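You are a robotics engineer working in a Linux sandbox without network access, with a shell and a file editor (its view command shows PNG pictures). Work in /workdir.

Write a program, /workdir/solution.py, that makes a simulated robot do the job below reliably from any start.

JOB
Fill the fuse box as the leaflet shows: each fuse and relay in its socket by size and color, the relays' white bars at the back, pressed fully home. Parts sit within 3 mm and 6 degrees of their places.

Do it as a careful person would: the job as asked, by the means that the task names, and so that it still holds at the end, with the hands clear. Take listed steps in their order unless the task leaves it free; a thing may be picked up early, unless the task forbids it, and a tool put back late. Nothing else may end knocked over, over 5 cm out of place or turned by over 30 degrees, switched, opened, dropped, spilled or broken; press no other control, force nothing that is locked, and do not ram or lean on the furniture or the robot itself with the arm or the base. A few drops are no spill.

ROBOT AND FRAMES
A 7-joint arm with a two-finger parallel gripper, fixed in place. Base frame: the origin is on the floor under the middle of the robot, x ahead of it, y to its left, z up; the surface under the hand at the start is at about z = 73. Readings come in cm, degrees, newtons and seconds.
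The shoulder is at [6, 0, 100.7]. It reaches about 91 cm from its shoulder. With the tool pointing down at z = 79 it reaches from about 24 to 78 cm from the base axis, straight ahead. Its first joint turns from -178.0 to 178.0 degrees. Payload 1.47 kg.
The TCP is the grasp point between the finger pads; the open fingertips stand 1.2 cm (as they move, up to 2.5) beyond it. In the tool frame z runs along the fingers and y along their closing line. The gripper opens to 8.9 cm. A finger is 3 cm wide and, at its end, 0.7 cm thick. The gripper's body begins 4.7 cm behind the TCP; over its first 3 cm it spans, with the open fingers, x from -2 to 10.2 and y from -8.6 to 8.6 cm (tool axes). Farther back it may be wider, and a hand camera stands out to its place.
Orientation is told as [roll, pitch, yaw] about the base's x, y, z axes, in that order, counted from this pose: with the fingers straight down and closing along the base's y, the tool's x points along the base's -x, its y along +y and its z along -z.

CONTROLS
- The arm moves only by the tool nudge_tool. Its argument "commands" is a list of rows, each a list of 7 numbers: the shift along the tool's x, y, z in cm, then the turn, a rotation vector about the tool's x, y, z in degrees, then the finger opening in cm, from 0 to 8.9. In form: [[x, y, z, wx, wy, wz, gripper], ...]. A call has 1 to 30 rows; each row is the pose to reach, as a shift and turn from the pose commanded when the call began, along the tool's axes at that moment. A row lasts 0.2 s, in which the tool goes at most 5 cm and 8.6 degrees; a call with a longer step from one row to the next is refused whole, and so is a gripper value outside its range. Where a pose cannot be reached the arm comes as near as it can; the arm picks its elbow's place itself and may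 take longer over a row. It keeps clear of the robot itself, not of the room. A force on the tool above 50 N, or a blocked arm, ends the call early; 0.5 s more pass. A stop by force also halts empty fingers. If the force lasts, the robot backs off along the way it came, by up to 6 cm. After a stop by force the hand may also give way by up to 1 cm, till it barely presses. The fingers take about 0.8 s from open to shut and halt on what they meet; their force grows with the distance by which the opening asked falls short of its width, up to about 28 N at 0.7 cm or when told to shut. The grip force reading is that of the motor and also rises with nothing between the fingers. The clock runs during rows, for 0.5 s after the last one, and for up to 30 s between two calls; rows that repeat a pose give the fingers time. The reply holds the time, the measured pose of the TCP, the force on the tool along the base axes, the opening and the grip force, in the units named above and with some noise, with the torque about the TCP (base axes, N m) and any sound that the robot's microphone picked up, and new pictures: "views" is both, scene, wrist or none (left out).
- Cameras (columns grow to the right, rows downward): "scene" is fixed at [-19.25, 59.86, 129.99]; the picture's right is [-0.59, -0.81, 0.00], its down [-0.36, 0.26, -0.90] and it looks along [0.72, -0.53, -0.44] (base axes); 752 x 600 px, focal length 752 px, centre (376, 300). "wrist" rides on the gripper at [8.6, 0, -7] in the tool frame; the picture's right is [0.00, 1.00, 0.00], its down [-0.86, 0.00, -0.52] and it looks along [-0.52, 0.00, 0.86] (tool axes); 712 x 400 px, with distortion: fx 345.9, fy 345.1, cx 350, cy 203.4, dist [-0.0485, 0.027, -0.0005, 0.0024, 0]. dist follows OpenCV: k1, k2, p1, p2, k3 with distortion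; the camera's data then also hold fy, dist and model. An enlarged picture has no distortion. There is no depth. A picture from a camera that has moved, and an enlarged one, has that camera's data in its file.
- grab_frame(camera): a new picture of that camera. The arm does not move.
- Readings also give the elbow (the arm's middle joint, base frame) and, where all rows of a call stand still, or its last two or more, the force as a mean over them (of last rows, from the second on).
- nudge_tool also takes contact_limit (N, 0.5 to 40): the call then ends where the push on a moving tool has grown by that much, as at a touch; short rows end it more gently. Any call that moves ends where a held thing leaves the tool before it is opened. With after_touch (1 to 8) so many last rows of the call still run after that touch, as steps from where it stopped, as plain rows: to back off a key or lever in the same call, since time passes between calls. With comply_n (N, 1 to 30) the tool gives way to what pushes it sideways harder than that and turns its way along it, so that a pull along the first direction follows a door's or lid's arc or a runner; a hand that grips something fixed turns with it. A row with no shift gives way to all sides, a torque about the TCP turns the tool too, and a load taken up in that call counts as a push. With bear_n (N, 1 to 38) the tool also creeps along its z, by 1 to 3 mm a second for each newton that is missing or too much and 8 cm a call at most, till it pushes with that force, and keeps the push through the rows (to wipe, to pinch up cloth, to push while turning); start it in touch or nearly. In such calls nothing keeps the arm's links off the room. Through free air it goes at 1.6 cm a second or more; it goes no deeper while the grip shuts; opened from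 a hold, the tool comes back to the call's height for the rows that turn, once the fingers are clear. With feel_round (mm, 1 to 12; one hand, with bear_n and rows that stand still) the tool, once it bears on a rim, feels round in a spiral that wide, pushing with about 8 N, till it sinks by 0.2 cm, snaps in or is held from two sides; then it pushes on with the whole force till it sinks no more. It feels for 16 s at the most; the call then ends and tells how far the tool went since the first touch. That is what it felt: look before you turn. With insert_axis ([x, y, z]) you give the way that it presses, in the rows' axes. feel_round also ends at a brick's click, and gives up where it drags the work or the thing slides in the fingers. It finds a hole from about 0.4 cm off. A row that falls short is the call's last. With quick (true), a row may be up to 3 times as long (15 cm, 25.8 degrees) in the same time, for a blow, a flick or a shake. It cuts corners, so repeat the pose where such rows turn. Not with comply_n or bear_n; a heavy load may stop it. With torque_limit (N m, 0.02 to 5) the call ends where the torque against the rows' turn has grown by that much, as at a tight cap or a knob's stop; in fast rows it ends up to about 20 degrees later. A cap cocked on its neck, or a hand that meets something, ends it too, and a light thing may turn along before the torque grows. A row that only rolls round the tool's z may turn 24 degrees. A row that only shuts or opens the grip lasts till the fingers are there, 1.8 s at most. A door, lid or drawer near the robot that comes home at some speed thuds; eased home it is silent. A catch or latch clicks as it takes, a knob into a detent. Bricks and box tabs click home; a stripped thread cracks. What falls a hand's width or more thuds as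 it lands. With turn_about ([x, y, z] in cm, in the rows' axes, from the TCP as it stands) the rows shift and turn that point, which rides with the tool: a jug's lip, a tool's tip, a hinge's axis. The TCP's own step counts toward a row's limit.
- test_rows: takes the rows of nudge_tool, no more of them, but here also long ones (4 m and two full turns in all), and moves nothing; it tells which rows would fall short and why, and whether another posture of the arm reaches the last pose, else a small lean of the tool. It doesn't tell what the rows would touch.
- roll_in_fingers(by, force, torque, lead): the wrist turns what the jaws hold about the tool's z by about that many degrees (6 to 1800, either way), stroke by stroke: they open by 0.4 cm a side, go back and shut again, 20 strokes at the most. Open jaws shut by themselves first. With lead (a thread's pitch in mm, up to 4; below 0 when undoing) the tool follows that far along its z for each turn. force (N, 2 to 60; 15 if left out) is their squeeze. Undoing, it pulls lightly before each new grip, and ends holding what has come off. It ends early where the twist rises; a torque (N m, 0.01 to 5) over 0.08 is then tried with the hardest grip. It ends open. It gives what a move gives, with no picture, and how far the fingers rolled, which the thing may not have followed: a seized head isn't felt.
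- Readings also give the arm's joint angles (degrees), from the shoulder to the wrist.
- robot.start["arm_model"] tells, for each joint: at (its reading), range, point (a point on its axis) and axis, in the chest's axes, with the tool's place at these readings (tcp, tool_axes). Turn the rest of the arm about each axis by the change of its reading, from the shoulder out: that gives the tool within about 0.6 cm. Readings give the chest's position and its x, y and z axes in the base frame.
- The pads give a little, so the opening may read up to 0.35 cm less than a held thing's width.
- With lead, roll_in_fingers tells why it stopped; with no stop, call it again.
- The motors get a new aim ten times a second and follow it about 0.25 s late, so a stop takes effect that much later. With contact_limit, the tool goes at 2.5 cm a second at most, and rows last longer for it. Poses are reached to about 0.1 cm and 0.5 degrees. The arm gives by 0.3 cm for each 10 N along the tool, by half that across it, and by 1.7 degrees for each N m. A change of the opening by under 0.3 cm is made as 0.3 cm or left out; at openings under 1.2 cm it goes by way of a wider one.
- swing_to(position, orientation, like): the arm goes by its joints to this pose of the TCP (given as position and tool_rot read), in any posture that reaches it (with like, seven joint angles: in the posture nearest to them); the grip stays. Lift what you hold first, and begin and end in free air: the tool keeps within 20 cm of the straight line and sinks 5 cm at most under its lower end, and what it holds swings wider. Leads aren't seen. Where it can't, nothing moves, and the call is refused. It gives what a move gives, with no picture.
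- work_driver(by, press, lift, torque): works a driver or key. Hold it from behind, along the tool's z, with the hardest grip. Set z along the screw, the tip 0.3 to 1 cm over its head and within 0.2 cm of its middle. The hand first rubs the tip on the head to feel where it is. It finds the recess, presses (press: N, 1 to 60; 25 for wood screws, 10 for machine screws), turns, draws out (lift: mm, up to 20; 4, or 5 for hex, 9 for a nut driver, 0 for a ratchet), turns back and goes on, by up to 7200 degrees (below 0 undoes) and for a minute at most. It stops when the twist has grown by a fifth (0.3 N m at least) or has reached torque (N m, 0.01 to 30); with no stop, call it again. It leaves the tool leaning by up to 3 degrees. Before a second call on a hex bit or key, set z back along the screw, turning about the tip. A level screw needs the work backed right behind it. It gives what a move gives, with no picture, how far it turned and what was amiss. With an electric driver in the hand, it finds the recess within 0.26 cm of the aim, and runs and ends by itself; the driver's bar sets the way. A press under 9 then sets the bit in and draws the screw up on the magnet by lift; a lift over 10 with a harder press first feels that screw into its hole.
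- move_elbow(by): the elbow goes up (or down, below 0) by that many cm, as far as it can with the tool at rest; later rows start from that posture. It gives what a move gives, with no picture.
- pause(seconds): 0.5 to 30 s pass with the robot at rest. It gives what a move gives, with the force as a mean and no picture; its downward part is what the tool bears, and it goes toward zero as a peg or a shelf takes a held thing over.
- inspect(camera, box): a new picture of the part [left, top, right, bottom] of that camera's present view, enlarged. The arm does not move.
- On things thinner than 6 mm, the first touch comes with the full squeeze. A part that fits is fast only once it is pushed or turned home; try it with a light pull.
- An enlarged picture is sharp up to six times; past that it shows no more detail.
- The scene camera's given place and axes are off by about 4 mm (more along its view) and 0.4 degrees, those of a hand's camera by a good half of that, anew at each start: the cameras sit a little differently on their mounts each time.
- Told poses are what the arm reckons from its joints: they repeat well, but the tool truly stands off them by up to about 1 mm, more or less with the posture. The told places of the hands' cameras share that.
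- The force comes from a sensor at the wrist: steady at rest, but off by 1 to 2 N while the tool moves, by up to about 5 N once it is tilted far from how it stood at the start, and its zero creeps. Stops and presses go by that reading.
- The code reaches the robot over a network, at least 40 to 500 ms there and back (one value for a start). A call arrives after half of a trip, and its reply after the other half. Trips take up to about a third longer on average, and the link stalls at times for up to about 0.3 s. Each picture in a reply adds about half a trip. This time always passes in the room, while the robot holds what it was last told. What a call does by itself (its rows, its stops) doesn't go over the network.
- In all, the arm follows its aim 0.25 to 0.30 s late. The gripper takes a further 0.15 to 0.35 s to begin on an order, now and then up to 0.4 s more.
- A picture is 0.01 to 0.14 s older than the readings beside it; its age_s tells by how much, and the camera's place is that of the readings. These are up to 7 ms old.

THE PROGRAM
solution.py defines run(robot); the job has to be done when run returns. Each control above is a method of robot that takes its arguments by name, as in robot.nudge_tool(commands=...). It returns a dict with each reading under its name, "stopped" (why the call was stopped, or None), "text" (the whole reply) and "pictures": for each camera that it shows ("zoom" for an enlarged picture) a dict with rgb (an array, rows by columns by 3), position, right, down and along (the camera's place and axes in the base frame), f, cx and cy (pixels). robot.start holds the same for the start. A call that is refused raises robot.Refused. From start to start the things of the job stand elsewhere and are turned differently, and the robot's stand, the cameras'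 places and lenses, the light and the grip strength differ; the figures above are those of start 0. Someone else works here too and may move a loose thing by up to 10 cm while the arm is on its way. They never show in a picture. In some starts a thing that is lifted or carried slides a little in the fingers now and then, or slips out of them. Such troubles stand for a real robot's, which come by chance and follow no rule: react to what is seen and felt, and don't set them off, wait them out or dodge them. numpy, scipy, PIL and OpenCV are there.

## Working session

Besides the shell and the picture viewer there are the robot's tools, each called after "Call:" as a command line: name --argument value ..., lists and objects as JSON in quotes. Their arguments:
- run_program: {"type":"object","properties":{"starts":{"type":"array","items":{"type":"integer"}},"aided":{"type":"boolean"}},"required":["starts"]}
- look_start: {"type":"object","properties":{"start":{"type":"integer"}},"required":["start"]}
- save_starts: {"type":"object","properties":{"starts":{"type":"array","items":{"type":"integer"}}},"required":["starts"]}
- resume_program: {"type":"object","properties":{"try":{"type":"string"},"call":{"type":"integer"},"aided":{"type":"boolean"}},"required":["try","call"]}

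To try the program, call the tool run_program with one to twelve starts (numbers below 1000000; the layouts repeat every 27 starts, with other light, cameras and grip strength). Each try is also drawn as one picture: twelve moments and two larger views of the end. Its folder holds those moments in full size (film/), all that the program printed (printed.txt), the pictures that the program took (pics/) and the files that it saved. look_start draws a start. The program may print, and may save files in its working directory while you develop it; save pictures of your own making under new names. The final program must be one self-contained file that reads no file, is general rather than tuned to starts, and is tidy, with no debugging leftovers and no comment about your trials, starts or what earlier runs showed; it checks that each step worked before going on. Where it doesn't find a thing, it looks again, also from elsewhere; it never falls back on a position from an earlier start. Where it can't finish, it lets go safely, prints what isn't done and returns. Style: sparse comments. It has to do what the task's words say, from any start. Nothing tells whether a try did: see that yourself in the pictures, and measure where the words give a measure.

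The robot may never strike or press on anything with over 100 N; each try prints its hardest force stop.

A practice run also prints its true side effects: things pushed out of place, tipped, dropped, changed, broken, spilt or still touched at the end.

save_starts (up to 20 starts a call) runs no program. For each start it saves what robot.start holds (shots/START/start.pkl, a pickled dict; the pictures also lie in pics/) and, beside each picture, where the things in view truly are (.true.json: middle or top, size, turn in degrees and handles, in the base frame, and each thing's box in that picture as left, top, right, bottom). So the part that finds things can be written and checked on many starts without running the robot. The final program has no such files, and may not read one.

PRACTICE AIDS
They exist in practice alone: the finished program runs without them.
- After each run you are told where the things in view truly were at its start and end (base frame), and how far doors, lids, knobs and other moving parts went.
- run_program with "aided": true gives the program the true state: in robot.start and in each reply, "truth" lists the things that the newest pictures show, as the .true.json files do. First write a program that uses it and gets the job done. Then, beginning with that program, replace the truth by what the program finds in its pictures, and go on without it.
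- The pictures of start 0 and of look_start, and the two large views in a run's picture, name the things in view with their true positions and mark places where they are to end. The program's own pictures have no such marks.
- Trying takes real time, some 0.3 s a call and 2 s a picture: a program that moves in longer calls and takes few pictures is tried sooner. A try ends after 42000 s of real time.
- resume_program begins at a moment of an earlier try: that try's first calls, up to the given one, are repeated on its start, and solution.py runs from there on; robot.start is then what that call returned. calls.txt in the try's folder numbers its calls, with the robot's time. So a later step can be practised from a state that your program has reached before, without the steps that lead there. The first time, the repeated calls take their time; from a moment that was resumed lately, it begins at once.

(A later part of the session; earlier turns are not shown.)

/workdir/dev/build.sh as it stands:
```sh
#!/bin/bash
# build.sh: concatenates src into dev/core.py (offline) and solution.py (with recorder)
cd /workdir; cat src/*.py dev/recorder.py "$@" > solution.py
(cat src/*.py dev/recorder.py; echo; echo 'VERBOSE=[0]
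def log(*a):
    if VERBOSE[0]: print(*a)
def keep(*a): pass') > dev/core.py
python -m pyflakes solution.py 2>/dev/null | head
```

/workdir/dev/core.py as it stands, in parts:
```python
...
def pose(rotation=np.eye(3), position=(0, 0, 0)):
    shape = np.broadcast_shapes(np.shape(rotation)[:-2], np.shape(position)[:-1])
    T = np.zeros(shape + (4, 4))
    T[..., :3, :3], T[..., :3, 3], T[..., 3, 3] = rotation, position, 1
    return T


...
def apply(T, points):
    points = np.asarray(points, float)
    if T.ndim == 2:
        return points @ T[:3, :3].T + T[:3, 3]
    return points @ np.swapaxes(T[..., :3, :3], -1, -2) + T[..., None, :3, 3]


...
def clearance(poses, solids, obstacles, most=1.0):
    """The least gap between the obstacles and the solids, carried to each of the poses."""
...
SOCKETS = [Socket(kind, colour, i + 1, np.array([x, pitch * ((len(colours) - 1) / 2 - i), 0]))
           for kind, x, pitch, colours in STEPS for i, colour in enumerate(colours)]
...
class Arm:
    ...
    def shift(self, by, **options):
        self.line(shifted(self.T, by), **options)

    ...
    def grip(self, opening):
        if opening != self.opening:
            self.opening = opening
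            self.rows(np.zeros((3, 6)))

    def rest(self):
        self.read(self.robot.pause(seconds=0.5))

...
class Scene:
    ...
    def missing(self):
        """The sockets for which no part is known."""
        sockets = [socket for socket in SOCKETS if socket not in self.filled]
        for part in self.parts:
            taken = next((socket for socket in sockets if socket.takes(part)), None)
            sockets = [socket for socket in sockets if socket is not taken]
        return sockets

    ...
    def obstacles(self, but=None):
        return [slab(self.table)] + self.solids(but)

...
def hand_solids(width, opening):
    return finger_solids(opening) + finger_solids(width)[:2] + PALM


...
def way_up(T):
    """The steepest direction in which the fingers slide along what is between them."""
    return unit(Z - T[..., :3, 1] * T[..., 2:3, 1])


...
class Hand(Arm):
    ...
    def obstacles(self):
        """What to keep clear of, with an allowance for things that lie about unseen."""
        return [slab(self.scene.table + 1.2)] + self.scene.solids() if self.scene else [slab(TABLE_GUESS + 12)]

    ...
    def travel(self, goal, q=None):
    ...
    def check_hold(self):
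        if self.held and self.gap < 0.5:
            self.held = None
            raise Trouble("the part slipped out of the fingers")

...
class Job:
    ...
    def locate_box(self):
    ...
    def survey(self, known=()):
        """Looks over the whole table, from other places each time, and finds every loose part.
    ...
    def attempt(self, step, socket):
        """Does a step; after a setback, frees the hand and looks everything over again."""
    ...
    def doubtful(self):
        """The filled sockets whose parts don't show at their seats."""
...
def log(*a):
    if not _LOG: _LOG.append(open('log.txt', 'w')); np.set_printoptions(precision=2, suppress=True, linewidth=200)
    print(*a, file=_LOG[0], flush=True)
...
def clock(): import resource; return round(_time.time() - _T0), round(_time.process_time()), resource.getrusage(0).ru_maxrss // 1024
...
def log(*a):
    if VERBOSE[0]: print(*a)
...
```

```bash
cd /workdir; grep -v "settle" runs/045_start243/log.txt | cut -c1-190 | head -70
```

```text
leaflet 1.3029464259754813 [77.81  8.64 72.99] 12.503378201027994
 survey 62 0 0 6 [array([58.4 , 28.45]), array([ 58.36, -28.56])]
  seen [ 56.98 -15.05  73.79] 3 yellow cartridge fuse [ 57.   -14.79  73.91] [-0.09  0.97  0.21] 0.92 34
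  seen [ 62.98 -15.55  73.79] 3 orange maxi fuse [ 63.23 -15.4   73.71] [-0.17 -0.99 -0.03] 0.95 47
  seen [ 52.73 -15.04  73.79] 3 yellow maxi fuse [ 52.76 -14.75  73.78] [ 0.11  0.98 -0.18] 0.95 45
SOCKET maxi fuse 5 (orange) call 87 time (1788, 37, 193)
 pick 87 orange maxi fuse [ 63.23 -15.4   73.71] cost 10.0 width 3.4 open 5.2 skew 15 lean 10 -> 3
   hover [0.04 0.02 0.02] 0.3 0.96 15.2
   gap 0.0 [1.4 0.7 6.9]
TROUBLE 96 the fingers did not close on the part 
leaflet 1.3087721181014669 [77.88  8.75 72.99] 12.503378201027994
 survey 162 1 1 7 [array([58.4 , 28.45]), array([ 58.35, -28.54])]
  seen [ 60.98 -15.55  73.79] 3 orange maxi fuse [ 61.39 -15.31  73.44] [-0.    1.   -0.01] 0.94 45
SOCKET maxi fuse 5 (orange) call 178 time (1927, 73, 205)
 pick 178 orange maxi fuse [ 61.39 -15.31  73.44] cost 8.0 width 3.4 open 4.6 skew 0 lean 0 -> 0
   hover [ 0.   -0.05  0.03] 0.3 0.95 16.6
   stop [0.2  0.07 0.87] [ 1.7  1.3 -0.5]
TROUBLE 188 the hand met something on its way down 
leaflet 1.3046222214667544 [77.88  8.75 72.99] 12.24628367765553
 survey 257 1 1 5 [array([58.39, 28.42]), array([ 58.34, -28.58])]
  seen [ 61.23 -15.3   73.79] 3 orange maxi fuse [ 61.39 -15.31  73.45] [-0.    1.   -0.01] 0.92 45
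SOCKET maxi fuse 5 (orange) call 271 time (2055, 104, 206)
 pick 271 orange maxi fuse [ 61.39 -15.31  73.45] cost 12.0 width 3.4 open 4.6 skew 0 lean 1 -> 0
   hover [0.   0.04 0.01] 0.5 0.95 14.7
   stop [ 0.18 -0.04  0.3 ] [1.8 1.4 4.6]
TROUBLE 277 the hand met something on its way down 
leaflet 1.3029411366528074 [77.81  8.64 72.99] 12.503378201027994
 survey 342 1 1 8 [array([58.39, 28.44]), array([ 58.35, -28.54])]
  seen [ 61.23 -15.55  73.79] 3 orange maxi fuse [ 61.38 -15.3   73.45] [-0. -1. -0.] 0.94 45
SOCKET maxi fuse 6 (yellow) call 358 time (2179, 135, 206)
 pick 358 yellow maxi fuse [ 52.76 -14.75  73.78] cost 3.5 width 2.9 open 4.1 skew 0 lean 12 -> 0
   hover [ 0.01  0.01 -0.01] 0.3 0.95 15.9
   gap 2.89 [ 2.   1.2 -0.1]
   load 0.1
   load 0.1
   CLOSE 375 [43.08 19.78 88.61] [2.5] [-0.2  5.9  0. ]
TROUBLE 375 the part slipped out of the fingers 
leaflet 1.302987555569819 [77.94  8.49 72.99] 11.706385178573358
 survey 445 1 1 6 [array([58.39, 28.45]), array([ 58.34, -28.56])]
  seen [37.51 23.22 73.79] 3 yellow maxi fuse [37.91 23.31 73.45] [ 0.    1.   -0.01] 0.92 47
SOCKET maxi fuse 6 (yellow) call 456 time (2302, 161, 206)
 pick 456 yellow maxi fuse [37.91 23.31 73.45] cost 9.1 width 2.9 open 4.1 skew 0 lean 51 -> 40
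   hover [ 0.01  0.01 -0.07] 0.2 0.96 17.6
   gap 2.89 [1.9 1.1 0.1]
   load 0.4
   load 0.5
   box error [-0.02  0.01  0.01] 2 0.001
   held [ 0.03  0.05 -0.01] [-0.89  0.35  0.08] 0.93 15.4 
   held [-0.04  0.    0.  ] [ 0.86 -0.24  0.14] 0.89 15.7 
   over 482 [ 0.02 -0.01  0.21] [ 0.44 -0.2  -0.07] [ 2.6  0.9 -0.6] None 
   down 483 [ 0.06  0.02 -0.45] [ 0.34 -0.13 -0.03] [ 3.   1.8 -0.5] stopped in row 8: the force on the tool changed by as much as was asked; the commanded pose now lies on the row's line, a
   felt 484 [ 0.02  0.17 -0.86] [-2.18  0.89  1.75] [-3.7 -4.4  8.7] None 
   held [0.02 0.03 0.01] [ 0.08  0.35 -0.19] 0.94 12.0 
   sunk 485 [ 0.    0.14 -0.85] [-2.1   1.24  1.54] [-3.7 -4.4  8.7] None 
   touch [-0.01  0.03  0.39] [1.6 1.7 0.2]
   press 500 [ 0.07 -0.   -0.02] [ 0.9  1.5 11.9] snap None
   press 501 [ 0.06  0.01 -0.03] [-0.8  1.1 20.5]  None
   press 502 [ 0.07  0.01 -0.03] [-1.1  2.4 23.2]  None
```

View /workdir/runs/045_start243/film.png

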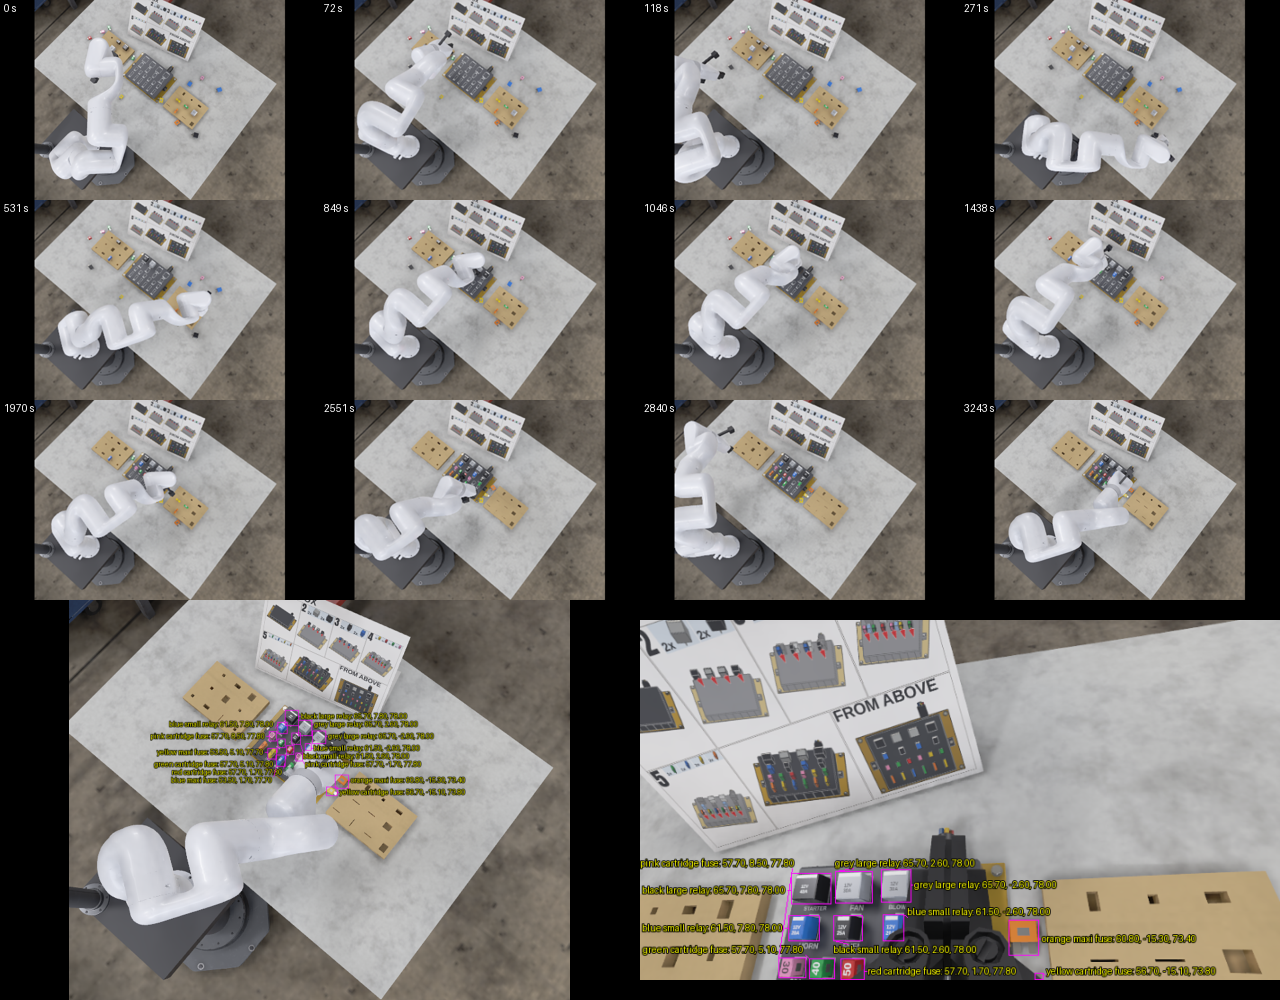

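```bash
cd /workdir/dev; cat > chaos2.py <<'E'
# ---- dev: one injected drop over the seated parts for every socket
import sys as _sys
_held_pose = Job.held_pose
_CH = {'done': set()}
def _hp(self, *a):
    f = _sys._getframe(1); hand = self.hand; sc = self.scene
    r = _CH.setdefault('rng', np.random.default_rng(int(abs(hand.lens).sum() * 1e6)))
    if f.f_code.co_name == 'insert' and not a and len(sc.filled) >= 2 and f.f_locals['socket'] not in _CH['done']:
        _CH['done'].add(f.f_locals['socket'])
        seated = list(sc.filled.values())[-9:]
        for _ in range(60):
            m = apply(hand.T, hand.held.middle)
            aim = seated[r.integers(len(seated))].middle + np.r_[r.normal(0, 1.5, 2), r.uniform(4, 8)]
            R = Rotation.from_rotvec(r.normal(0, 1, 3) * (15, 15, 30), degrees=True).as_matrix()
            T = pose(R, aim - R @ m) @ hand.T
            if clearance(T[None], hand_solids(hand.gap, hand.gap + 1.5) + hand.held.solids, sc.obstacles(), 2)[0] > 1.0:
                try: hand.travel(T); break
                except Trouble:
                    if not hand.held: raise
        log('CHAOS drop', hand.robot.n, apply(hand.T, hand.held.middle))
        hand.grip(hand.gap + 1.5); hand.shift(3 * way_up(hand.T)); hand.grip(0); hand.rest(); hand.check_hold()
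    return _held_pose(self, *a)
Job.held_pose = _hp
def _work4(self):
    self.locate_box(); self.survey()
    if self.scene.missing(): self.survey(self.scene.parts)
    for tries in (8, 1):
        for socket in SOCKETS:
            self.failed, vain = [], 0
            for _ in range(tries):
                vain += socket in self.scene.missing()
                if socket not in self.scene.filled and vain <= tries / 8: self.attempt(self.fill, socket)
        for socket in self.doubtful(): self.attempt(self.press, socket)
        if len(self.scene.filled) == len(SOCKETS): break
    log('END', self.hand.robot.n, clock())
Job.work = _work4
E
./build.sh dev/chaos2.py
```

```text
(no output)
```

Call:
run_program --starts '[270,271,272,274,275,277]' --aided true

```text
start 270: the program ran to its end; ended at 7479 s after 4408 calls; force stops 6, the hardest at 50 N; side effects: none; picture: runs/046_start270/film.png
truly, at the start (base frame, cm): black large relay middle [48.9, -42.5, 74.4], turned 113.0 degrees; grey large relay middle [58.5, -34.3, 75.5], turned 90.0 degrees; grey large relay middle [58.5, 28.5, 75.5], turned 180.0 degrees; black large relay middle [64.1, 22.7, 75.5], turned 180.0 degrees; blue small relay middle [71.8, -21.5, 73.8], turned -83.0 degrees; black small relay middle [41.8, 31.8, 73.8], turned -17.0 degrees; blue small relay middle [79.3, -37.1, 73.8], turned 56.0 degrees; black small relay middle [64.1, 28.5, 75.5], turned 90.0 degrees; pink cartridge fuse middle [78.6, -25.1, 73.6], turned 94.0 degrees; green cartridge fuse middle [68.4, 40.5, 73.6], turned 155.0 degrees; red cartridge fuse middle [55.1, 45.6, 73.6], turned 69.0 degrees; pink cartridge fuse middle [63.6, 42.2, 73.6], turned 50.0 degrees; yellow cartridge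 fuse middle [39.0, 4.9, 73.6], turned 91.0 degrees; green cartridge fuse middle [62.6, 15.7, 73.6], turned -74.0 degrees; orange maxi fuse middle [48.3, -30.7, 73.4], turned 165.0 degrees; yellow maxi fuse middle [58.5, -22.7, 75.3], turned -90.0 degrees
truly, at the end (base frame, cm): black large relay middle [65.7, -7.8, 78.0], turned 180.0 degrees; grey large relay middle [65.7, 2.6, 78.0], turned 180.0 degrees; grey large relay middle [65.7, -2.6, 78.0], turned -180.0 degrees; black large relay middle [65.7, 7.8, 78.0], turned 180.0 degrees; blue small relay middle [61.5, -2.6, 78.0], turned -180.0 degrees; black small relay middle [61.5, 2.6, 78.0], turned 179.0 degrees; blue small relay middle [61.5, 7.8, 78.0], turned -179.0 degrees; black small relay middle [61.5, -7.8, 78.0], turned -179.0 degrees; pink cartridge fuse middle [57.7, 8.5, 77.8], turned 0.0 degrees; green cartridge fuse middle [57.7, -8.5, 77.8], turned 180.0 degrees; red cartridge fuse middle [57.7, 1.7, 77.8], turned 0.0 degrees; pink cartridge fuse middle [57.7, -1.7, 77.8], turned 180.0 degrees; yellow cartridge fuse middle [57.7, -5.1, 77.8], turned 180.0 degrees; green cartridge fuse middle [57.7, 5.1, 77.8], turned 0.0 degrees; orange maxi fuse middle [53.5, 8.5, 77.7], turned 0.0 degrees; yellow maxi fuse middle [53.5, 5.1, 77.7], turned 0.0 degrees
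large relay 3 (grey): the part slipped out of the fingers
large relay 4 (black): the part slipped out of the fingers
small relay 1 (blue): the part is no longer where it was
small relay 1 (blue): the part slipped out of the fingers
small relay 2 (black): the part slipped out of the fingers
small relay 3 (blue): the part slipped out of the fingers
small relay 4 (black): the part slipped out of the fingers
cartridge fuse 1 (pink): the part slipped out of the fingers
cartridge fuse 2 (green): the part slipped out of the fingers
cartridge fuse 2 (green): the part is not where it was put
cartridge fuse 3 (red): the part slipped out of the fingers
cartridge fuse 4 (pink): the part slipped out of the fingers
cartridge fuse 5 (yellow): the part slipped out of the fingers
cartridge fuse 6 (green): the part slipped out of the fingers
cartridge fuse 6 (green): the part could not be turned the right way
cartridge fuse 6 (green): the part could not be turned the right way
maxi fuse 1 (orange): the part slipped out of the fingers
maxi fuse 2 (yellow): the part slipped out of the fingers
maxi fuse 3 (blue): the part slipped out of the fingers
maxi fuse 4 (green): the part slipped out of the fingers
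maxi fuse 5 (orange): the part slipped out of the fingers
maxi fuse 6 (yellow): the part slipped out of the fingers
Every socket is filled.

start 271: the program ran to its end; ended at 10647 s after 5363 calls; force stops 2, the hardest at 50 N; side effects: none; picture: runs/046_start271/film.png
truly, at the start (base frame, cm): black large relay middle [44.9, -37.3, 74.4], turned -169.0 degrees; grey large relay middle [67.5, -43.0, 74.4], turned 140.0 degrees; grey large relay middle [63.5, 28.5, 75.5], turned 180.0 degrees; black large relay middle [73.8, 15.8, 74.4], turned -174.0 degrees; blue small relay middle [69.1, -22.7, 75.5], turned 180.0 degrees; black small relay middle [57.9, 31.4, 75.5], turned 90.0 degrees; blue small relay middle [69.1, -34.3, 75.5], turned -90.0 degrees; black small relay middle [86.1, 25.0, 73.8], turned 61.0 degrees; pink cartridge fuse middle [75.1, -27.7, 73.6], turned -33.0 degrees; green cartridge fuse middle [82.5, 31.7, 73.6], turned -146.0 degrees; red cartridge fuse middle [57.9, 37.2, 75.3], turned -90.0 degrees; pink cartridge fuse middle [63.5, 34.3, 75.3], turned 90.0 degrees; yellow cartridge fuse middle [43.7, 17.8, 73.6], turned 84.0 degrees; green cartridge fuse middle [51.8, 4.5, 73.6], turned -40.0 degrees; orange maxi fuse middle [46.8, -30.8, 73.4], turned -77.0 degrees; yellow maxi fuse middle [63.5, -22.7, 75.3], turned -90.0 degrees
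truly, at the end (base frame, cm): black large relay middle [70.7, 7.8, 78.0], turned 180.0 degrees; grey large relay middle [70.7, -2.6, 78.0], turned 180.0 degrees; grey large relay middle [70.7, 2.6, 78.0], turned 180.0 degrees; black large relay middle [70.7, -7.8, 78.0], turned 180.0 degrees; blue small relay middle [66.5, -2.6, 78.0], turned -179.0 degrees; black small relay middle [66.5, -7.8, 78.0], turned 180.0 degrees; blue small relay middle [66.5, 7.8, 78.0], turned -180.0 degrees; black small relay middle [66.5, 2.6, 78.0], turned -179.0 degrees; pink cartridge fuse middle [62.7, 8.5, 77.8], turned -180.0 degrees; green cartridge fuse middle [62.7, -8.5, 77.8], turned 180.0 degrees; red cartridge fuse middle [62.7, 1.7, 77.8], turned -179.0 degrees; pink cartridge fuse middle [62.7, -1.7, 77.8], turned -180.0 degrees; yellow cartridge fuse middle [62.7, -5.1, 77.8], turned 0.0 degrees; green cartridge fuse middle [62.7, 5.1, 77.8], turned 180.0 degrees; orange maxi fuse middle [58.5, 8.5, 77.7], turned 0.0 degrees; yellow maxi fuse middle [58.5, 5.1, 77.7], turned 0.0 degrees
large relay 3 (grey): the way is not clear
large relay 3 (grey): the part slipped out of the fingers
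large relay 4 (black): the part slipped out of the fingers
small relay 1 (blue): the part slipped out of the fingers
small relay 2 (black): the part slipped out of the fingers
small relay 3 (blue): the part slipped out of the fingers
small relay 4 (black): the part slipped out of the fingers
cartridge fuse 1 (pink): the part slipped out of the fingers
cartridge fuse 1 (pink): the part slipped out of the fingers
cartridge fuse 2 (green): the part slipped out of the fingers
cartridge fuse 3 (red): the part slipped out of the fingers
cartridge fuse 4 (pink): the part slipped out of the fingers
cartridge fuse 5 (yellow): the part slipped out of the fingers
cartridge fuse 5 (yellow): the part slipped out of the fingers
cartridge fuse 6 (green): the part slipped out of the fingers
cartridge fuse 6 (green): the part slipped out of the fingers
maxi fuse 1 (orange): the part slipped out of the fingers
maxi fuse 2 (yellow): the part slipped out of the fingers
maxi fuse 3 (blue): the part slipped out of the fingers
maxi fuse 4 (green): the part slipped out of the fingers
maxi fuse 5 (orange): the part slipped out of the fingers
maxi fuse 6 (yellow): the part slipped out of the fingers
maxi fuse 6 (yellow): the part could not be turned the right way
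maxi fuse 6 (yellow): the part could not be turned the right way
maxi fuse 6 (yellow): the part could not be turned the right way
maxi fuse 6 (yellow): the part could not be turned the right way
maxi fuse 6 (yellow): the part could not be turned the right way
maxi fuse 6 (yellow): the part could not be turned the right way
maxi fuse 6 (yellow): the part could not be turned the right way
maxi fuse 6 (yellow): the part could not be turned the right way
Not done: maxi fuse 6 (yellow)

start 272: the program ran to its end; ended at 18865 s after 7196 calls; force stops 0; side effects: none; picture: runs/046_start272/film.png
truly, at the start (base frame, cm): black large relay middle [45.2, -40.8, 75.5], turned -179.0 degrees; grey large relay middle [50.8, -37.8, 75.5], turned 91.0 degrees; grey large relay middle [58.5, 28.5, 75.5], turned 180.0 degrees; black large relay middle [64.1, 22.7, 75.5], turned 180.0 degrees; blue small relay middle [79.1, -18.1, 73.8], turned 4.0 degrees; black small relay middle [41.3, 20.4, 73.8], turned 27.0 degrees; blue small relay middle [75.4, -25.2, 73.8], turned -149.0 degrees; black small relay middle [75.1, 33.3, 73.8], turned 162.0 degrees; pink cartridge fuse middle [63.6, -33.1, 73.6], turned 133.0 degrees; green cartridge fuse middle [55.3, 44.7, 73.6], turned -163.0 degrees; red cartridge fuse middle [44.1, 37.9, 73.6], turned 151.0 degrees; pink cartridge fuse middle [58.5, 34.3, 75.3], turned 90.0 degrees; yellow cartridge fuse middle [52.7, 14.1, 74.1], turned 12.0 degrees; green cartridge fuse middle [58.5, 22.7, 75.3], turned -90.0 degrees; orange maxi fuse middle [45.1, -35.0, 75.3], turned -89.0 degrees; yellow maxi fuse middle [59.9, -15.6, 73.7], turned -112.0 degrees
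truly, at the end (base frame, cm): black large relay middle [65.7, -7.8, 78.0], turned -180.0 degrees; grey large relay middle [65.7, 2.6, 78.0], turned -180.0 degrees; grey large relay middle [65.7, -2.6, 78.0], turned -179.0 degrees; black large relay middle [65.7, 7.8, 78.0], turned 180.0 degrees; blue small relay middle [61.5, -2.6, 78.0], turned -180.0 degrees; black small relay middle [61.5, -7.8, 78.0], turned -180.0 degrees; blue small relay middle [61.5, 7.8, 78.0], turned -180.0 degrees; black small relay middle [61.5, 2.6, 78.0], turned -180.0 degrees; pink cartridge fuse middle [57.7, 8.5, 77.8], turned -1.0 degrees; green cartridge fuse middle [57.7, -8.5, 77.8], turned 0.0 degrees; red cartridge fuse middle [57.7, 1.7, 77.8], turned -180.0 degrees; pink cartridge fuse middle [65.6, 0.4, 80.3], turned -90.0 degrees; yellow cartridge fuse middle [57.7, -5.1, 77.8], turned -179.0 degrees; green cartridge fuse middle [57.7, 5.1, 77.8], turned -1.0 degrees; orange maxi fuse middle [53.5, 8.5, 77.7], turned 0.0 degrees; yellow maxi fuse middle [53.5, 5.0, 77.8], turned 0.0 degrees
large relay 3 (grey): the part slipped out of the fingers
large relay 4 (black): the part slipped out of the fingers
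small relay 1 (blue): the part slipped out of the fingers
small relay 2 (black): the part slipped out of the fingers
small relay 3 (blue): the part slipped out of the fingers
small relay 4 (black): the part slipped out of the fingers
cartridge fuse 1 (pink): the part slipped out of the fingers
cartridge fuse 2 (green): the part slipped out of the fingers
cartridge fuse 3 (red): the part slipped out of the fingers
cartridge fuse 4 (pink): no such part was found
cartridge fuse 5 (yellow): the part slipped out of the fingers
cartridge fuse 6 (green): the part slipped out of the fingers
maxi fuse 1 (orange): the part slipped out of the fingers
maxi fuse 2 (yellow): the part slipped out of the fingers
maxi fuse 3 (blue): the part slipped out of the fingers
maxi fuse 4 (green): the part slipped out of the fingers
maxi fuse 5 (orange): the part slipped out of the fingers
maxi fuse 6 (yellow): the part slipped out of the fingers
Not done: cartridge fuse 4 (pink)

start 274: the program ran to its end; ended at 7189 s after 4279 calls; force stops 0; side effects: none; picture: runs/046_start274/film.png
truly, at the start (base frame, cm): black large relay middle [41.5, -46.8, 74.4], turned 137.0 degrees; grey large relay middle [58.5, -34.3, 75.5], turned 90.0 degrees; grey large relay middle [58.5, 28.5, 75.5], turned 180.0 degrees; black large relay middle [68.0, 24.1, 74.4], turned -163.0 degrees; blue small relay middle [71.6, -25.1, 73.8], turned -171.0 degrees; black small relay middle [38.3, 16.5, 73.8], turned -142.0 degrees; blue small relay middle [72.6, -35.7, 73.8], turned 46.0 degrees; black small relay middle [73.8, 25.9, 73.8], turned 115.0 degrees; pink cartridge fuse middle [64.1, -28.5, 75.3], turned 180.0 degrees; green cartridge fuse middle [64.1, 34.3, 75.3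], turned 90.0 degrees; red cartridge fuse middle [52.9, 37.2, 75.3], turned -90.0 degrees; pink cartridge fuse middle [58.5, 34.3, 75.3], turned 90.0 degrees; yellow cartridge fuse middle [39.8, 10.3, 73.6], turned -97.0 degrees; green cartridge fuse middle [57.6, 14.1, 74.1], turned 175.0 degrees; orange maxi fuse middle [43.5, -27.0, 73.4], turned 169.0 degrees; yellow maxi fuse middle [58.5, -22.7, 75.3], turned -90.0 degrees
truly, at the end (base frame, cm): black large relay middle [65.7, 7.8, 78.0], turned -180.0 degrees; grey large relay middle [65.7, -2.6, 78.0], turned 180.0 degrees; grey large relay middle [65.7, 2.6, 78.0], turned 180.0 degrees; black large relay middle [65.7, -7.8, 78.0], turned 179.0 degrees; blue small relay middle [61.5, -2.6, 78.0], turned -180.0 degrees; black small relay middle [61.5, 2.6, 78.0], turned -179.0 degrees; blue small relay middle [61.5, 7.8, 78.0], turned 179.0 degrees; black small relay middle [61.5, -7.8, 78.0], turned 179.0 degrees; pink cartridge fuse middle [57.7, -1.7, 77.8], turned 0.0 degrees; green cartridge fuse middle [57.7, -8.5, 77.8], turned -1.0 degrees; red cartridge fuse middle [57.7, 1.7, 77.8], turned -180.0 degrees; pink cartridge fuse middle [57.7, 8.5, 77.8], turned 180.0 degrees; yellow cartridge fuse middle [57.7, -5.1, 77.8], turned -2.0 degrees; green cartridge fuse middle [57.7, 5.1, 77.8], turned 180.0 degrees; orange maxi fuse middle [53.5, -5.1, 77.7], turned 180.0 degrees; yellow maxi fuse middle [53.5, 5.1, 77.7], turned 0.0 degrees
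large relay 3 (grey): the part slipped out of the fingers
large relay 4 (black): the part slipped out of the fingers
small relay 1 (blue): the part slipped out of the fingers
small relay 2 (black): the part slipped out of the fingers
small relay 3 (blue): the part slipped out of the fingers
small relay 4 (black): the part slipped out of the fingers
cartridge fuse 1 (pink): the part slipped out of the fingers
cartridge fuse 2 (green): the part slipped out of the fingers
cartridge fuse 3 (red): the part slipped out of the fingers
cartridge fuse 4 (pink): the part slipped out of the fingers
cartridge fuse 5 (yellow): the part is no longer where it was
cartridge fuse 5 (yellow): the part slipped out of the fingers
cartridge fuse 6 (green): the part slipped out of the fingers
cartridge fuse 6 (green): the part could not be turned the right way
maxi fuse 1 (orange): the part slipped out of the fingers
maxi fuse 2 (yellow): the part slipped out of the fingers
maxi fuse 3 (blue): the part slipped out of the fingers
maxi fuse 4 (green): the part slipped out of the fingers
maxi fuse 5 (orange): the part slipped out of the fingers
maxi fuse 6 (yellow): the part slipped out of the fingers
Every socket is filled.

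start 275: the program ran to its end; ended at 12889 s after 6604 calls; force stops 0; side effects: none; picture: runs/046_start275/film.png
truly, at the start (base frame, cm): black large relay middle [58.9, -49.2, 74.4], turned -134.0 degrees; grey large relay middle [63.5, -39.3, 75.5], turned 90.0 degrees; grey large relay middle [63.5, 23.5, 75.5], turned 180.0 degrees; black large relay middle [75.0, 17.9, 74.4], turned -87.0 degrees; blue small relay middle [73.5, -30.6, 73.8], turned 151.0 degrees; black small relay middle [57.9, 26.4, 75.5], turned 90.0 degrees; blue small relay middle [77.1, -37.3, 73.8], turned 151.0 degrees; black small relay middle [83.7, 18.0, 73.8], turned -86.0 degrees; pink cartridge fuse middle [69.1, -33.5, 75.3], turned 180.0 degrees; green cartridge fuse middle [83.7, 38.6, 73.6], turned -102.0 degrees; red cartridge fuse middle [44.3, 17.2, 73.6], turned 68.0 degrees; yellow cartridge fuse middle [49.3, 7.7, 73.6], turned -123.0 degrees; green cartridge fuse middle [63.5, 17.7, 75.3], turned -90.0 degrees; orange maxi fuse middle [38.2, -27.3, 73.4], turned -63.0 degrees; yellow maxi fuse middle [59.9, -19.3, 73.8], turned -82.0 degrees; blue maxi fuse middle [57.9, 20.6, 75.3], turned 180.0 degrees
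truly, at the end (base frame, cm): black large relay middle [70.7, 2.8, 78.0], turned 180.0 degrees; grey large relay middle [70.7, -7.6, 78.0], turned 179.0 degrees; grey large relay middle [70.7, -2.4, 78.0], turned -180.0 degrees; black large relay middle [70.7, -12.8, 78.0], turned -180.0 degrees; blue small relay middle [66.5, -7.6, 78.0], turned -179.0 degrees; black small relay middle [66.5, -2.4, 78.0], turned 180.0 degrees; blue small relay middle [66.5, 2.8, 78.0], turned -180.0 degrees; black small relay middle [66.5, -12.8, 78.0], turned 180.0 degrees; pink cartridge fuse middle [62.7, 3.5, 77.8], turned 1.0 degrees; green cartridge fuse middle [62.7, -13.5, 77.7], turned 0.0 degrees; red cartridge fuse middle [62.7, -3.3, 77.8], turned 180.0 degrees; pink cartridge fuse middle [62.7, -6.7, 77.8], turned 0.0 degrees; yellow cartridge fuse middle [62.7, -10.1, 77.8], turned 0.0 degrees; green cartridge fuse middle [62.7, 0.0, 77.8], turned -178.0 degrees; orange maxi fuse middle [58.5, -10.1, 77.7], turned 0.0 degrees; yellow maxi fuse middle [58.5, -13.5, 77.7], turned 180.0 degrees
large relay 3 (grey): the part slipped out of the fingers
large relay 4 (black): the part slipped out of the fingers
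small relay 1 (blue): the part slipped out of the fingers
small relay 2 (black): the part slipped out of the fingers
small relay 3 (blue): the part slipped out of the fingers
small relay 4 (black): the part slipped out of the fingers
cartridge fuse 1 (pink): the part slipped out of the fingers
cartridge fuse 2 (green): the part slipped out of the fingers
cartridge fuse 3 (red): the part slipped out of the fingers
cartridge fuse 4 (pink): the part slipped out of the fingers
cartridge fuse 5 (yellow): the part slipped out of the fingers
cartridge fuse 6 (green): the part slipped out of the fingers
maxi fuse 1 (orange): the part slipped out of the fingers
maxi fuse 2 (yellow): the part slipped out of the fingers
maxi fuse 3 (blue): the part slipped out of the fingers
maxi fuse 3 (blue): the part could not be turned the right way
maxi fuse 3 (blue): the part could not be turned the right way
maxi fuse 3 (blue): the part could not be turned the right way
maxi fuse 3 (blue): the part could not be turned the right way
maxi fuse 3 (blue): the part could not be turned the right way
maxi fuse 3 (blue): the part could not be turned the right way
maxi fuse 3 (blue): the part could not be turned the right way
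maxi fuse 4 (green): the part slipped out of the fingers
maxi fuse 4 (green): the part slipped out of the fingers
maxi fuse 4 (green): no such part was found
maxi fuse 5 (orange): the part slipped out of the fingers
maxi fuse 6 (yellow): the part slipped out of the fingers
maxi fuse 6 (yellow): the fingers did not close on the part
maxi fuse 3 (blue): the part could not be turned the right way
Not done: maxi fuse 3 (blue)

start 277: the program ran to its end; ended at 7795 s after 3881 calls; force stops 2, the hardest at 50 N; side effects: none; picture: runs/046_start277/film.png
truly, at the start (base frame, cm): black large relay middle [52.0, -32.2, 74.4], turned -118.0 degrees; grey large relay middle [72.3, -42.4, 74.4], turned 26.0 degrees; grey large relay middle [63.5, 28.5, 75.5], turned 180.0 degrees; black large relay middle [78.7, 17.7, 74.4], turned 40.0 degrees; blue small relay middle [79.4, -16.5, 73.8], turned -179.0 degrees; black small relay middle [45.3, 39.8, 73.8], turned 85.0 degrees; blue small relay middle [80.9, -32.9, 73.8], turned 137.0 degrees; black small relay middle [69.1, 28.5, 75.5], turned 90.0 degrees; pink cartridge fuse middle [84.9, -27.7, 73.6], turned -83.0 degrees; green cartridge fuse middle [77.7, 33.6, 73.6], turned 72.0 degrees; red cartridge fuse middle [72.0, 45.3, 73.6], turned -58.0 degrees; pink cartridge fuse middle [63.5, 34.3, 75.3], turned 90.0 degrees; yellow cartridge fuse middle [48.9, 7.4, 73.6], turned -21.0 degrees; green cartridge fuse middle [63.5, 22.7, 75.3], turned -90.0 degrees; orange maxi fuse middle [56.7, -29.8, 75.3], turned -86.0 degrees; yellow maxi fuse middle [61.6, -20.7, 75.3], turned -86.0 degrees
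truly, at the end (base frame, cm): black large relay middle [70.7, -7.8, 78.0], turned 180.0 degrees; grey large relay middle [70.7, -2.6, 78.0], turned 180.0 degrees; grey large relay middle [70.7, 2.6, 78.0], turned 180.0 degrees; black large relay middle [70.7, 7.8, 78.0], turned -180.0 degrees; blue small relay middle [66.5, -2.6, 78.0], turned 179.0 degrees; black small relay middle [66.5, -7.8, 77.9], turned -179.0 degrees; blue small relay middle [66.5, 7.8, 78.0], turned -180.0 degrees; black small relay middle [66.5, 2.6, 78.0], turned 180.0 degrees; pink cartridge fuse middle [62.7, -1.7, 77.8], turned -180.0 degrees; green cartridge fuse middle [62.7, -8.5, 77.8], turned -179.0 degrees; red cartridge fuse middle [62.7, 1.7, 77.8], turned 179.0 degrees; pink cartridge fuse middle [62.7, 8.5, 77.8], turned -180.0 degrees; yellow cartridge fuse middle [62.7, -5.1, 77.8], turned 179.0 degrees; green cartridge fuse middle [62.7, 5.1, 77.8], turned 0.0 degrees; orange maxi fuse middle [58.5, 8.5, 77.7], turned 180.0 degrees; yellow maxi fuse middle [58.5, 5.1, 77.7], turned 180.0 degrees
large relay 3 (grey): the part slipped out of the fingers
large relay 4 (black): the part slipped out of the fingers
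small relay 1 (blue): the part slipped out of the fingers
small relay 2 (black): the part slipped out of the fingers
small relay 3 (blue): the part slipped out of the fingers
small relay 4 (black): the part slipped out of the fingers
cartridge fuse 1 (pink): the part slipped out of the fingers
cartridge fuse 2 (green): the part slipped out of the fingers
cartridge fuse 3 (red): the part slipped out of the fingers
cartridge fuse 4 (pink): the part slipped out of the fingers
cartridge fuse 5 (yellow): the part slipped out of the fingers
cartridge fuse 5 (yellow): the part is not where it was put
cartridge fuse 6 (green): the part slipped out of the fingers
maxi fuse 1 (orange): the part slipped out of the fingers
maxi fuse 2 (yellow): the part slipped out of the fingers
maxi fuse 3 (blue): the part slipped out of the fingers
maxi fuse 3 (blue): the part slipped out of the fingers
maxi fuse 4 (green): the part slipped out of the fingers
maxi fuse 5 (orange): the part slipped out of the fingers
maxi fuse 6 (yellow): the part slipped out of the fingers
Every socket is filled.
```

```bash
cd /workdir; cp dev/final_v8.py solution.py; for s in 270 271 272 274 275 277; do echo $s $(grep -c "CHAOS drop" runs/046_start$s/log.txt) drags $(grep -c "^ drag" runs/046_start$s/log.txt) boxspots $(grep -c "box spot" runs/046_start$s/log.txt) $(grep ^END runs/046_start$s/log.txt); done; grep -n "SOCKET cartridge fuse [345]\|CHAOS" runs/046_start272/log.txt | sed -n 8,22p
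```

```text
270 18 drags 11 boxspots 30 END 4403 (7599, 1440, 301)
271 18 drags 44 boxspots 30 END 5359 (11591, 2458, 337)
272 17 drags 0 boxspots 417 END 7192 (25085, 8663, 319)
274 18 drags 5 boxspots 62 END 4274 (7602, 1620, 300)
275 18 drags 44 boxspots 188 END 6598 (16644, 5138, 333)
277 18 drags 6 boxspots 64 END 3877 (7717, 1468, 306)
549:CHAOS drop 2125 [60.03  5.3  84.58]
637:SOCKET cartridge fuse 3 (red) call 2592 time (6653, 2036, 278)
653:CHAOS drop 2643 [58.22  5.93 86.31]
706:SOCKET cartridge fuse 3 (red) call 2958 time (8213, 2618, 278)
740:SOCKET cartridge fuse 4 (pink) call 3033 time (8442, 2632, 278)
793:SOCKET cartridge fuse 5 (yellow) call 3377 time (10093, 3264, 278)
809:CHAOS drop 3432 [65.08 -9.53 84.07]
869:SOCKET cartridge fuse 5 (yellow) call 3808 time (11956, 3960, 278)
917:CHAOS drop 3937 [56.6   8.13 85.36]
1003:CHAOS drop 4316 [57.49 -4.54 84.29]
1097:CHAOS drop 4777 [61.13 -9.72 85.18]
1198:CHAOS drop 5251 [55.71  8.22 84.43]
1293:CHAOS drop 5691 [56.1   6.59 85.58]
1407:CHAOS drop 6241 [55.78  4.16 83.59]
1515:CHAOS drop 6711 [51.56  8.49 84.23]
```

Call:
run_program --starts '[278]'

```text
start 278: the program ran to its end; ended at 2865 s after 1456 calls; force stops 2, the hardest at 50 N; side effects: none; picture: runs/047_start278/film.png
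truly, at the start (base frame, cm): black large relay middle [47.9, -43.8, 74.4], turned 6.0 degrees; grey large relay middle [62.2, -43.6, 74.4], turned -60.0 degrees; grey large relay middle [58.5, 28.5, 75.5], turned 180.0 degrees; black large relay middle [75.6, 22.2, 74.4], turned -29.0 degrees; blue small relay middle [64.1, -22.7, 75.5], turned 180.0 degrees; black small relay middle [40.4, 25.8, 73.8], turned 122.0 degrees; blue small relay middle [64.1, -34.3, 75.5], turned -90.0 degrees; black small relay middle [69.8, 28.1, 73.8], turned -10.0 degrees; pink cartridge fuse middle [77.4, -30.2, 73.6], turned 113.0 degrees; green cartridge fuse middle [64.1, 34.3, 75.3], turned 90.0 degrees; red cartridge fuse middle [42.5, 34.5, 73.6], turned 7.0 degrees; pink cartridge fuse middle [58.5, 34.3, 75.3], turned 90.0 degrees; yellow cartridge fuse middle [39.2, 5.4, 73.6], turned -146.0 degrees; green cartridge fuse middle [62.2, 15.7, 73.6], turned 17.0 degrees; orange maxi fuse middle [35.4, -24.5, 73.4], turned 42.0 degrees; yellow maxi fuse middle [58.5, -22.7, 75.3], turned -90.0 degrees
truly, at the end (base frame, cm): black large relay middle [65.7, -7.8, 78.0], turned 180.0 degrees; grey large relay middle [65.7, -2.6, 78.0], turned -180.0 degrees; grey large relay middle [65.7, 2.6, 78.0], turned -180.0 degrees; black large relay middle [65.7, 7.8, 78.0], turned 180.0 degrees; blue small relay middle [61.5, 7.8, 78.0], turned -179.0 degrees; black small relay middle [61.5, -7.8, 78.0], turned 179.0 degrees; blue small relay middle [61.5, -2.6, 78.0], turned -180.0 degrees; black small relay middle [61.5, 2.6, 78.0], turned -180.0 degrees; pink cartridge fuse middle [57.7, -1.7, 77.8], turned 179.0 degrees; green cartridge fuse middle [57.7, 5.1, 77.7],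 turned 180.0 degrees; red cartridge fuse middle [57.7, 1.7, 77.8], turned -180.0 degrees; pink cartridge fuse middle [57.7, 8.5, 77.8], turned 180.0 degrees; yellow cartridge fuse middle [57.7, -5.1, 77.8], turned 180.0 degrees; green cartridge fuse middle [57.7, -8.5, 77.8], turned 180.0 degrees; orange maxi fuse middle [53.5, -5.1, 77.7], turned 180.0 degrees; yellow maxi fuse middle [53.5, 5.1, 77.7], turned 180.0 degrees
cartridge fuse 4 (pink): the part is no longer where it was
maxi fuse 5 (orange): the part slipped out of the fingers
Every socket is filled.
```

```bash
cd /workdir; L=runs/046_start272/log.txt; grep -n "pink\|CHAOS" $L | cut -c1-150 | sed -n 1,36p; echo; grep "^ drag" runs/046_start271/log.txt | tail -40 | sed -n '1,7p;38,40p' | cut -c1-110; grep "seen.*yellow maxi" runs/046_start271/log.txt | tail -2; echo; grep "^ drag" runs/046_start275/log.txt | tail -41 | sed -n '1,7p;39,41p' | cut -c1-110; grep "seen.*blue maxi" runs/046_start275/log.txt | tail -2
```

```text
12:  seen [58.49 34.47 75.59] 3 pink cartridge fuse [58.5  34.3  75.82] [-0.  0.  1.] 0.93 24
23:  seen [ 63.8  -33.02  73.79] 3 pink cartridge fuse [ 63.99 -32.74  73.65] [-0.  1. -0.] 0.9 33
84:CHAOS drop 326 [65.1   3.76 85.86]
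158:CHAOS drop 532 [63.72  1.46 83.88]
240:CHAOS drop 777 [67.55  5.5  84.57]
298:CHAOS drop 1028 [60.73  8.84 85.4 ]
354:CHAOS drop 1253 [60.71  1.82 84.53]
406:CHAOS drop 1457 [67.27 -4.21 85.28]
448:SOCKET cartridge fuse 1 (pink) call 1642 time (3257, 694, 255)
449: pick 1642 pink cartridge fuse [58.5  34.3  75.82] cost 1.9 width 1.3 open 2.5 skew 0 lean 0 -> 0
457:CHAOS drop 1662 [64.31  2.45 84.59]
462:  seen [ 63.8  -32.77  73.79] 3 pink cartridge fuse [ 63.97 -32.73  73.65] [ 0.01 -1.   -0.  ] 0.89 33
515:SOCKET cartridge fuse 1 (pink) call 2063 time (4726, 1319, 278)
516: pick 2063 pink cartridge fuse [ 63.97 -32.73  73.65] cost 8.5 width 1.7 open 2.9 skew 0 lean 30 -> 60
549:CHAOS drop 2125 [60.03  5.3  84.58]
653:CHAOS drop 2643 [58.22  5.93 86.31]
740:SOCKET cartridge fuse 4 (pink) call 3033 time (8442, 2632, 278)
809:CHAOS drop 3432 [65.08 -9.53 84.07]
917:CHAOS drop 3937 [56.6   8.13 85.36]
1003:CHAOS drop 4316 [57.49 -4.54 84.29]
1097:CHAOS drop 4777 [61.13 -9.72 85.18]
1198:CHAOS drop 5251 [55.71  8.22 84.43]
1293:CHAOS drop 5691 [56.1   6.59 85.58]
1407:CHAOS drop 6241 [55.78  4.16 83.59]
1515:CHAOS drop 6711 [51.56  8.49 84.23]
1616:  check cartridge fuse 1 (pink) [-0.02 -0.01  0.01] 0.7 0.76 24
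1635:  check cartridge fuse 1 (pink) [-0.01  0.02  0.02] 0.8 0.79 24

 drag 4081 [60.79 -3.32 78.77] [ 0.25 -0.43  0.  ] -14.999999999999996 0.0 [np.float64(-109.0), np.float64(-16
 drag 4097 [60.82 -3.45 78.68] [-0.25  0.43  0.  ] -29.999999999999993 0.0 [np.float64(-117.0), np.float64(-17
 drag 4116 [60.82 -3.45 78.62] [-0.25  0.43  0.  ] -29.999999999999993 0.0 [np.float64(-118.0), np.float64(179
 drag 4135 [60.81 -3.44 78.49] [-0.25  0.43  0.  ] -15.000000000000002 0.0 [np.float64(-121.0), np.float64(169
 drag 4153 [60.62 -3.22 77.69] [-0.5 -0.   0. ] 8.579722613394552e-31 24.999999999999957 [np.float64(-135.0), 
 drag 4247 [60.51 -3.2  77.68] [ 0.5 -0.   0. ] -15.000000000000002 54.99999999999995 [np.float64(-135.0), np.
 drag 4265 [60.55 -3.21 77.66] [-0.5 -0.   0. ] 8.579722613394552e-31 24.999999999999957 [np.float64(-135.0), 
 drag 5221 [60.52 -3.23 77.68] [-0.5 -0.   0. ] 8.579722613394552e-31 24.999999999999957 [np.float64(47.0), np
 drag 5238 [60.52 -3.23 77.67] [-0.5 -0.   0. ] 8.579722613394552e-31 24.999999999999957 [np.float64(-133.0), 
 drag 5256 [60.51 -3.21 77.7 ] [-0.5 -0.   0. ] 8.579722613394552e-31 24.999999999999957 [np.float64(-132.0), 
  seen [60.05 -3.24 77.72] 3 yellow maxi fuse [60.52 -3.23 77.68] [ 0.    1.   -0.01] 0.94 39
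  seen [60.51 -3.04 78.01] 3 yellow maxi fuse [60.5  -3.22 77.7 ] [ 0.  1. -0.] 0.94 39

 drag 3165 [ 66.04 -10.84  77.67] [-0.5  0.   0. ] 3.1805546814635176e-15 0.0 [np.float64(-1.0), np.float64(-6
 drag 3184 [ 65.41 -10.81  77.66] [0.5 0.  0. ] 3.1805546814635176e-15 0.0 [np.float64(-1.0), np.float64(-92.0
 drag 3203 [ 65.85 -10.8   77.66] [-0.5  0.   0. ] 3.1805546814635176e-15 0.0 [np.float64(-1.0), np.float64(-1
 drag 3221 [ 65.21 -10.77  77.66] [1.5 0.  0. ] 3.1805546814635176e-15 0.0 [np.float64(-1.0), np.float64(-82.0
 drag 3308 [ 66.64 -10.85  77.69] [-0.5 -0.   0. ] -5.813537099647775e-16 0.0 [np.float64(-1.0), np.float64(-1
 drag 3327 [ 66.63 -10.82  77.71] [-0.48 -0.13  0.  ] -5.813537099647775e-16 0.0 [np.float64(180.0), np.float6
 drag 3347 [ 66.63 -10.81  77.67] [-0.48 -0.13  0.  ] 5.813537099647775e-16 0.0 [np.float64(-0.0), np.float64(
 drag 6372 [ 67.8  -10.92  77.68] [-0.5  0.   0. ] -5.813537099647775e-16 0.0 [np.float64(-2.0), np.float64(-9
 drag 6392 [ 67.8  -10.89  77.68] [-0.5 -0.   0. ] -5.813537099647775e-16 0.0 [np.float64(-1.0), np.float64(-1
 drag 6412 [ 67.78 -10.88  77.67] [-1.  0.  0.] -5.813537099647775e-16 0.0 [np.float64(-1.0), np.float64(-109.
  seen [ 66.8  -10.82  77.66] 3 blue maxi fuse [ 67.77 -10.84  77.68] [ 0.    1.   -0.01] 0.93 40
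  seen [ 67.74 -11.07  77.99] 3 blue maxi fuse [ 67.78 -10.84  77.67] [ 0.01  1.   -0.01] 0.92 41
```

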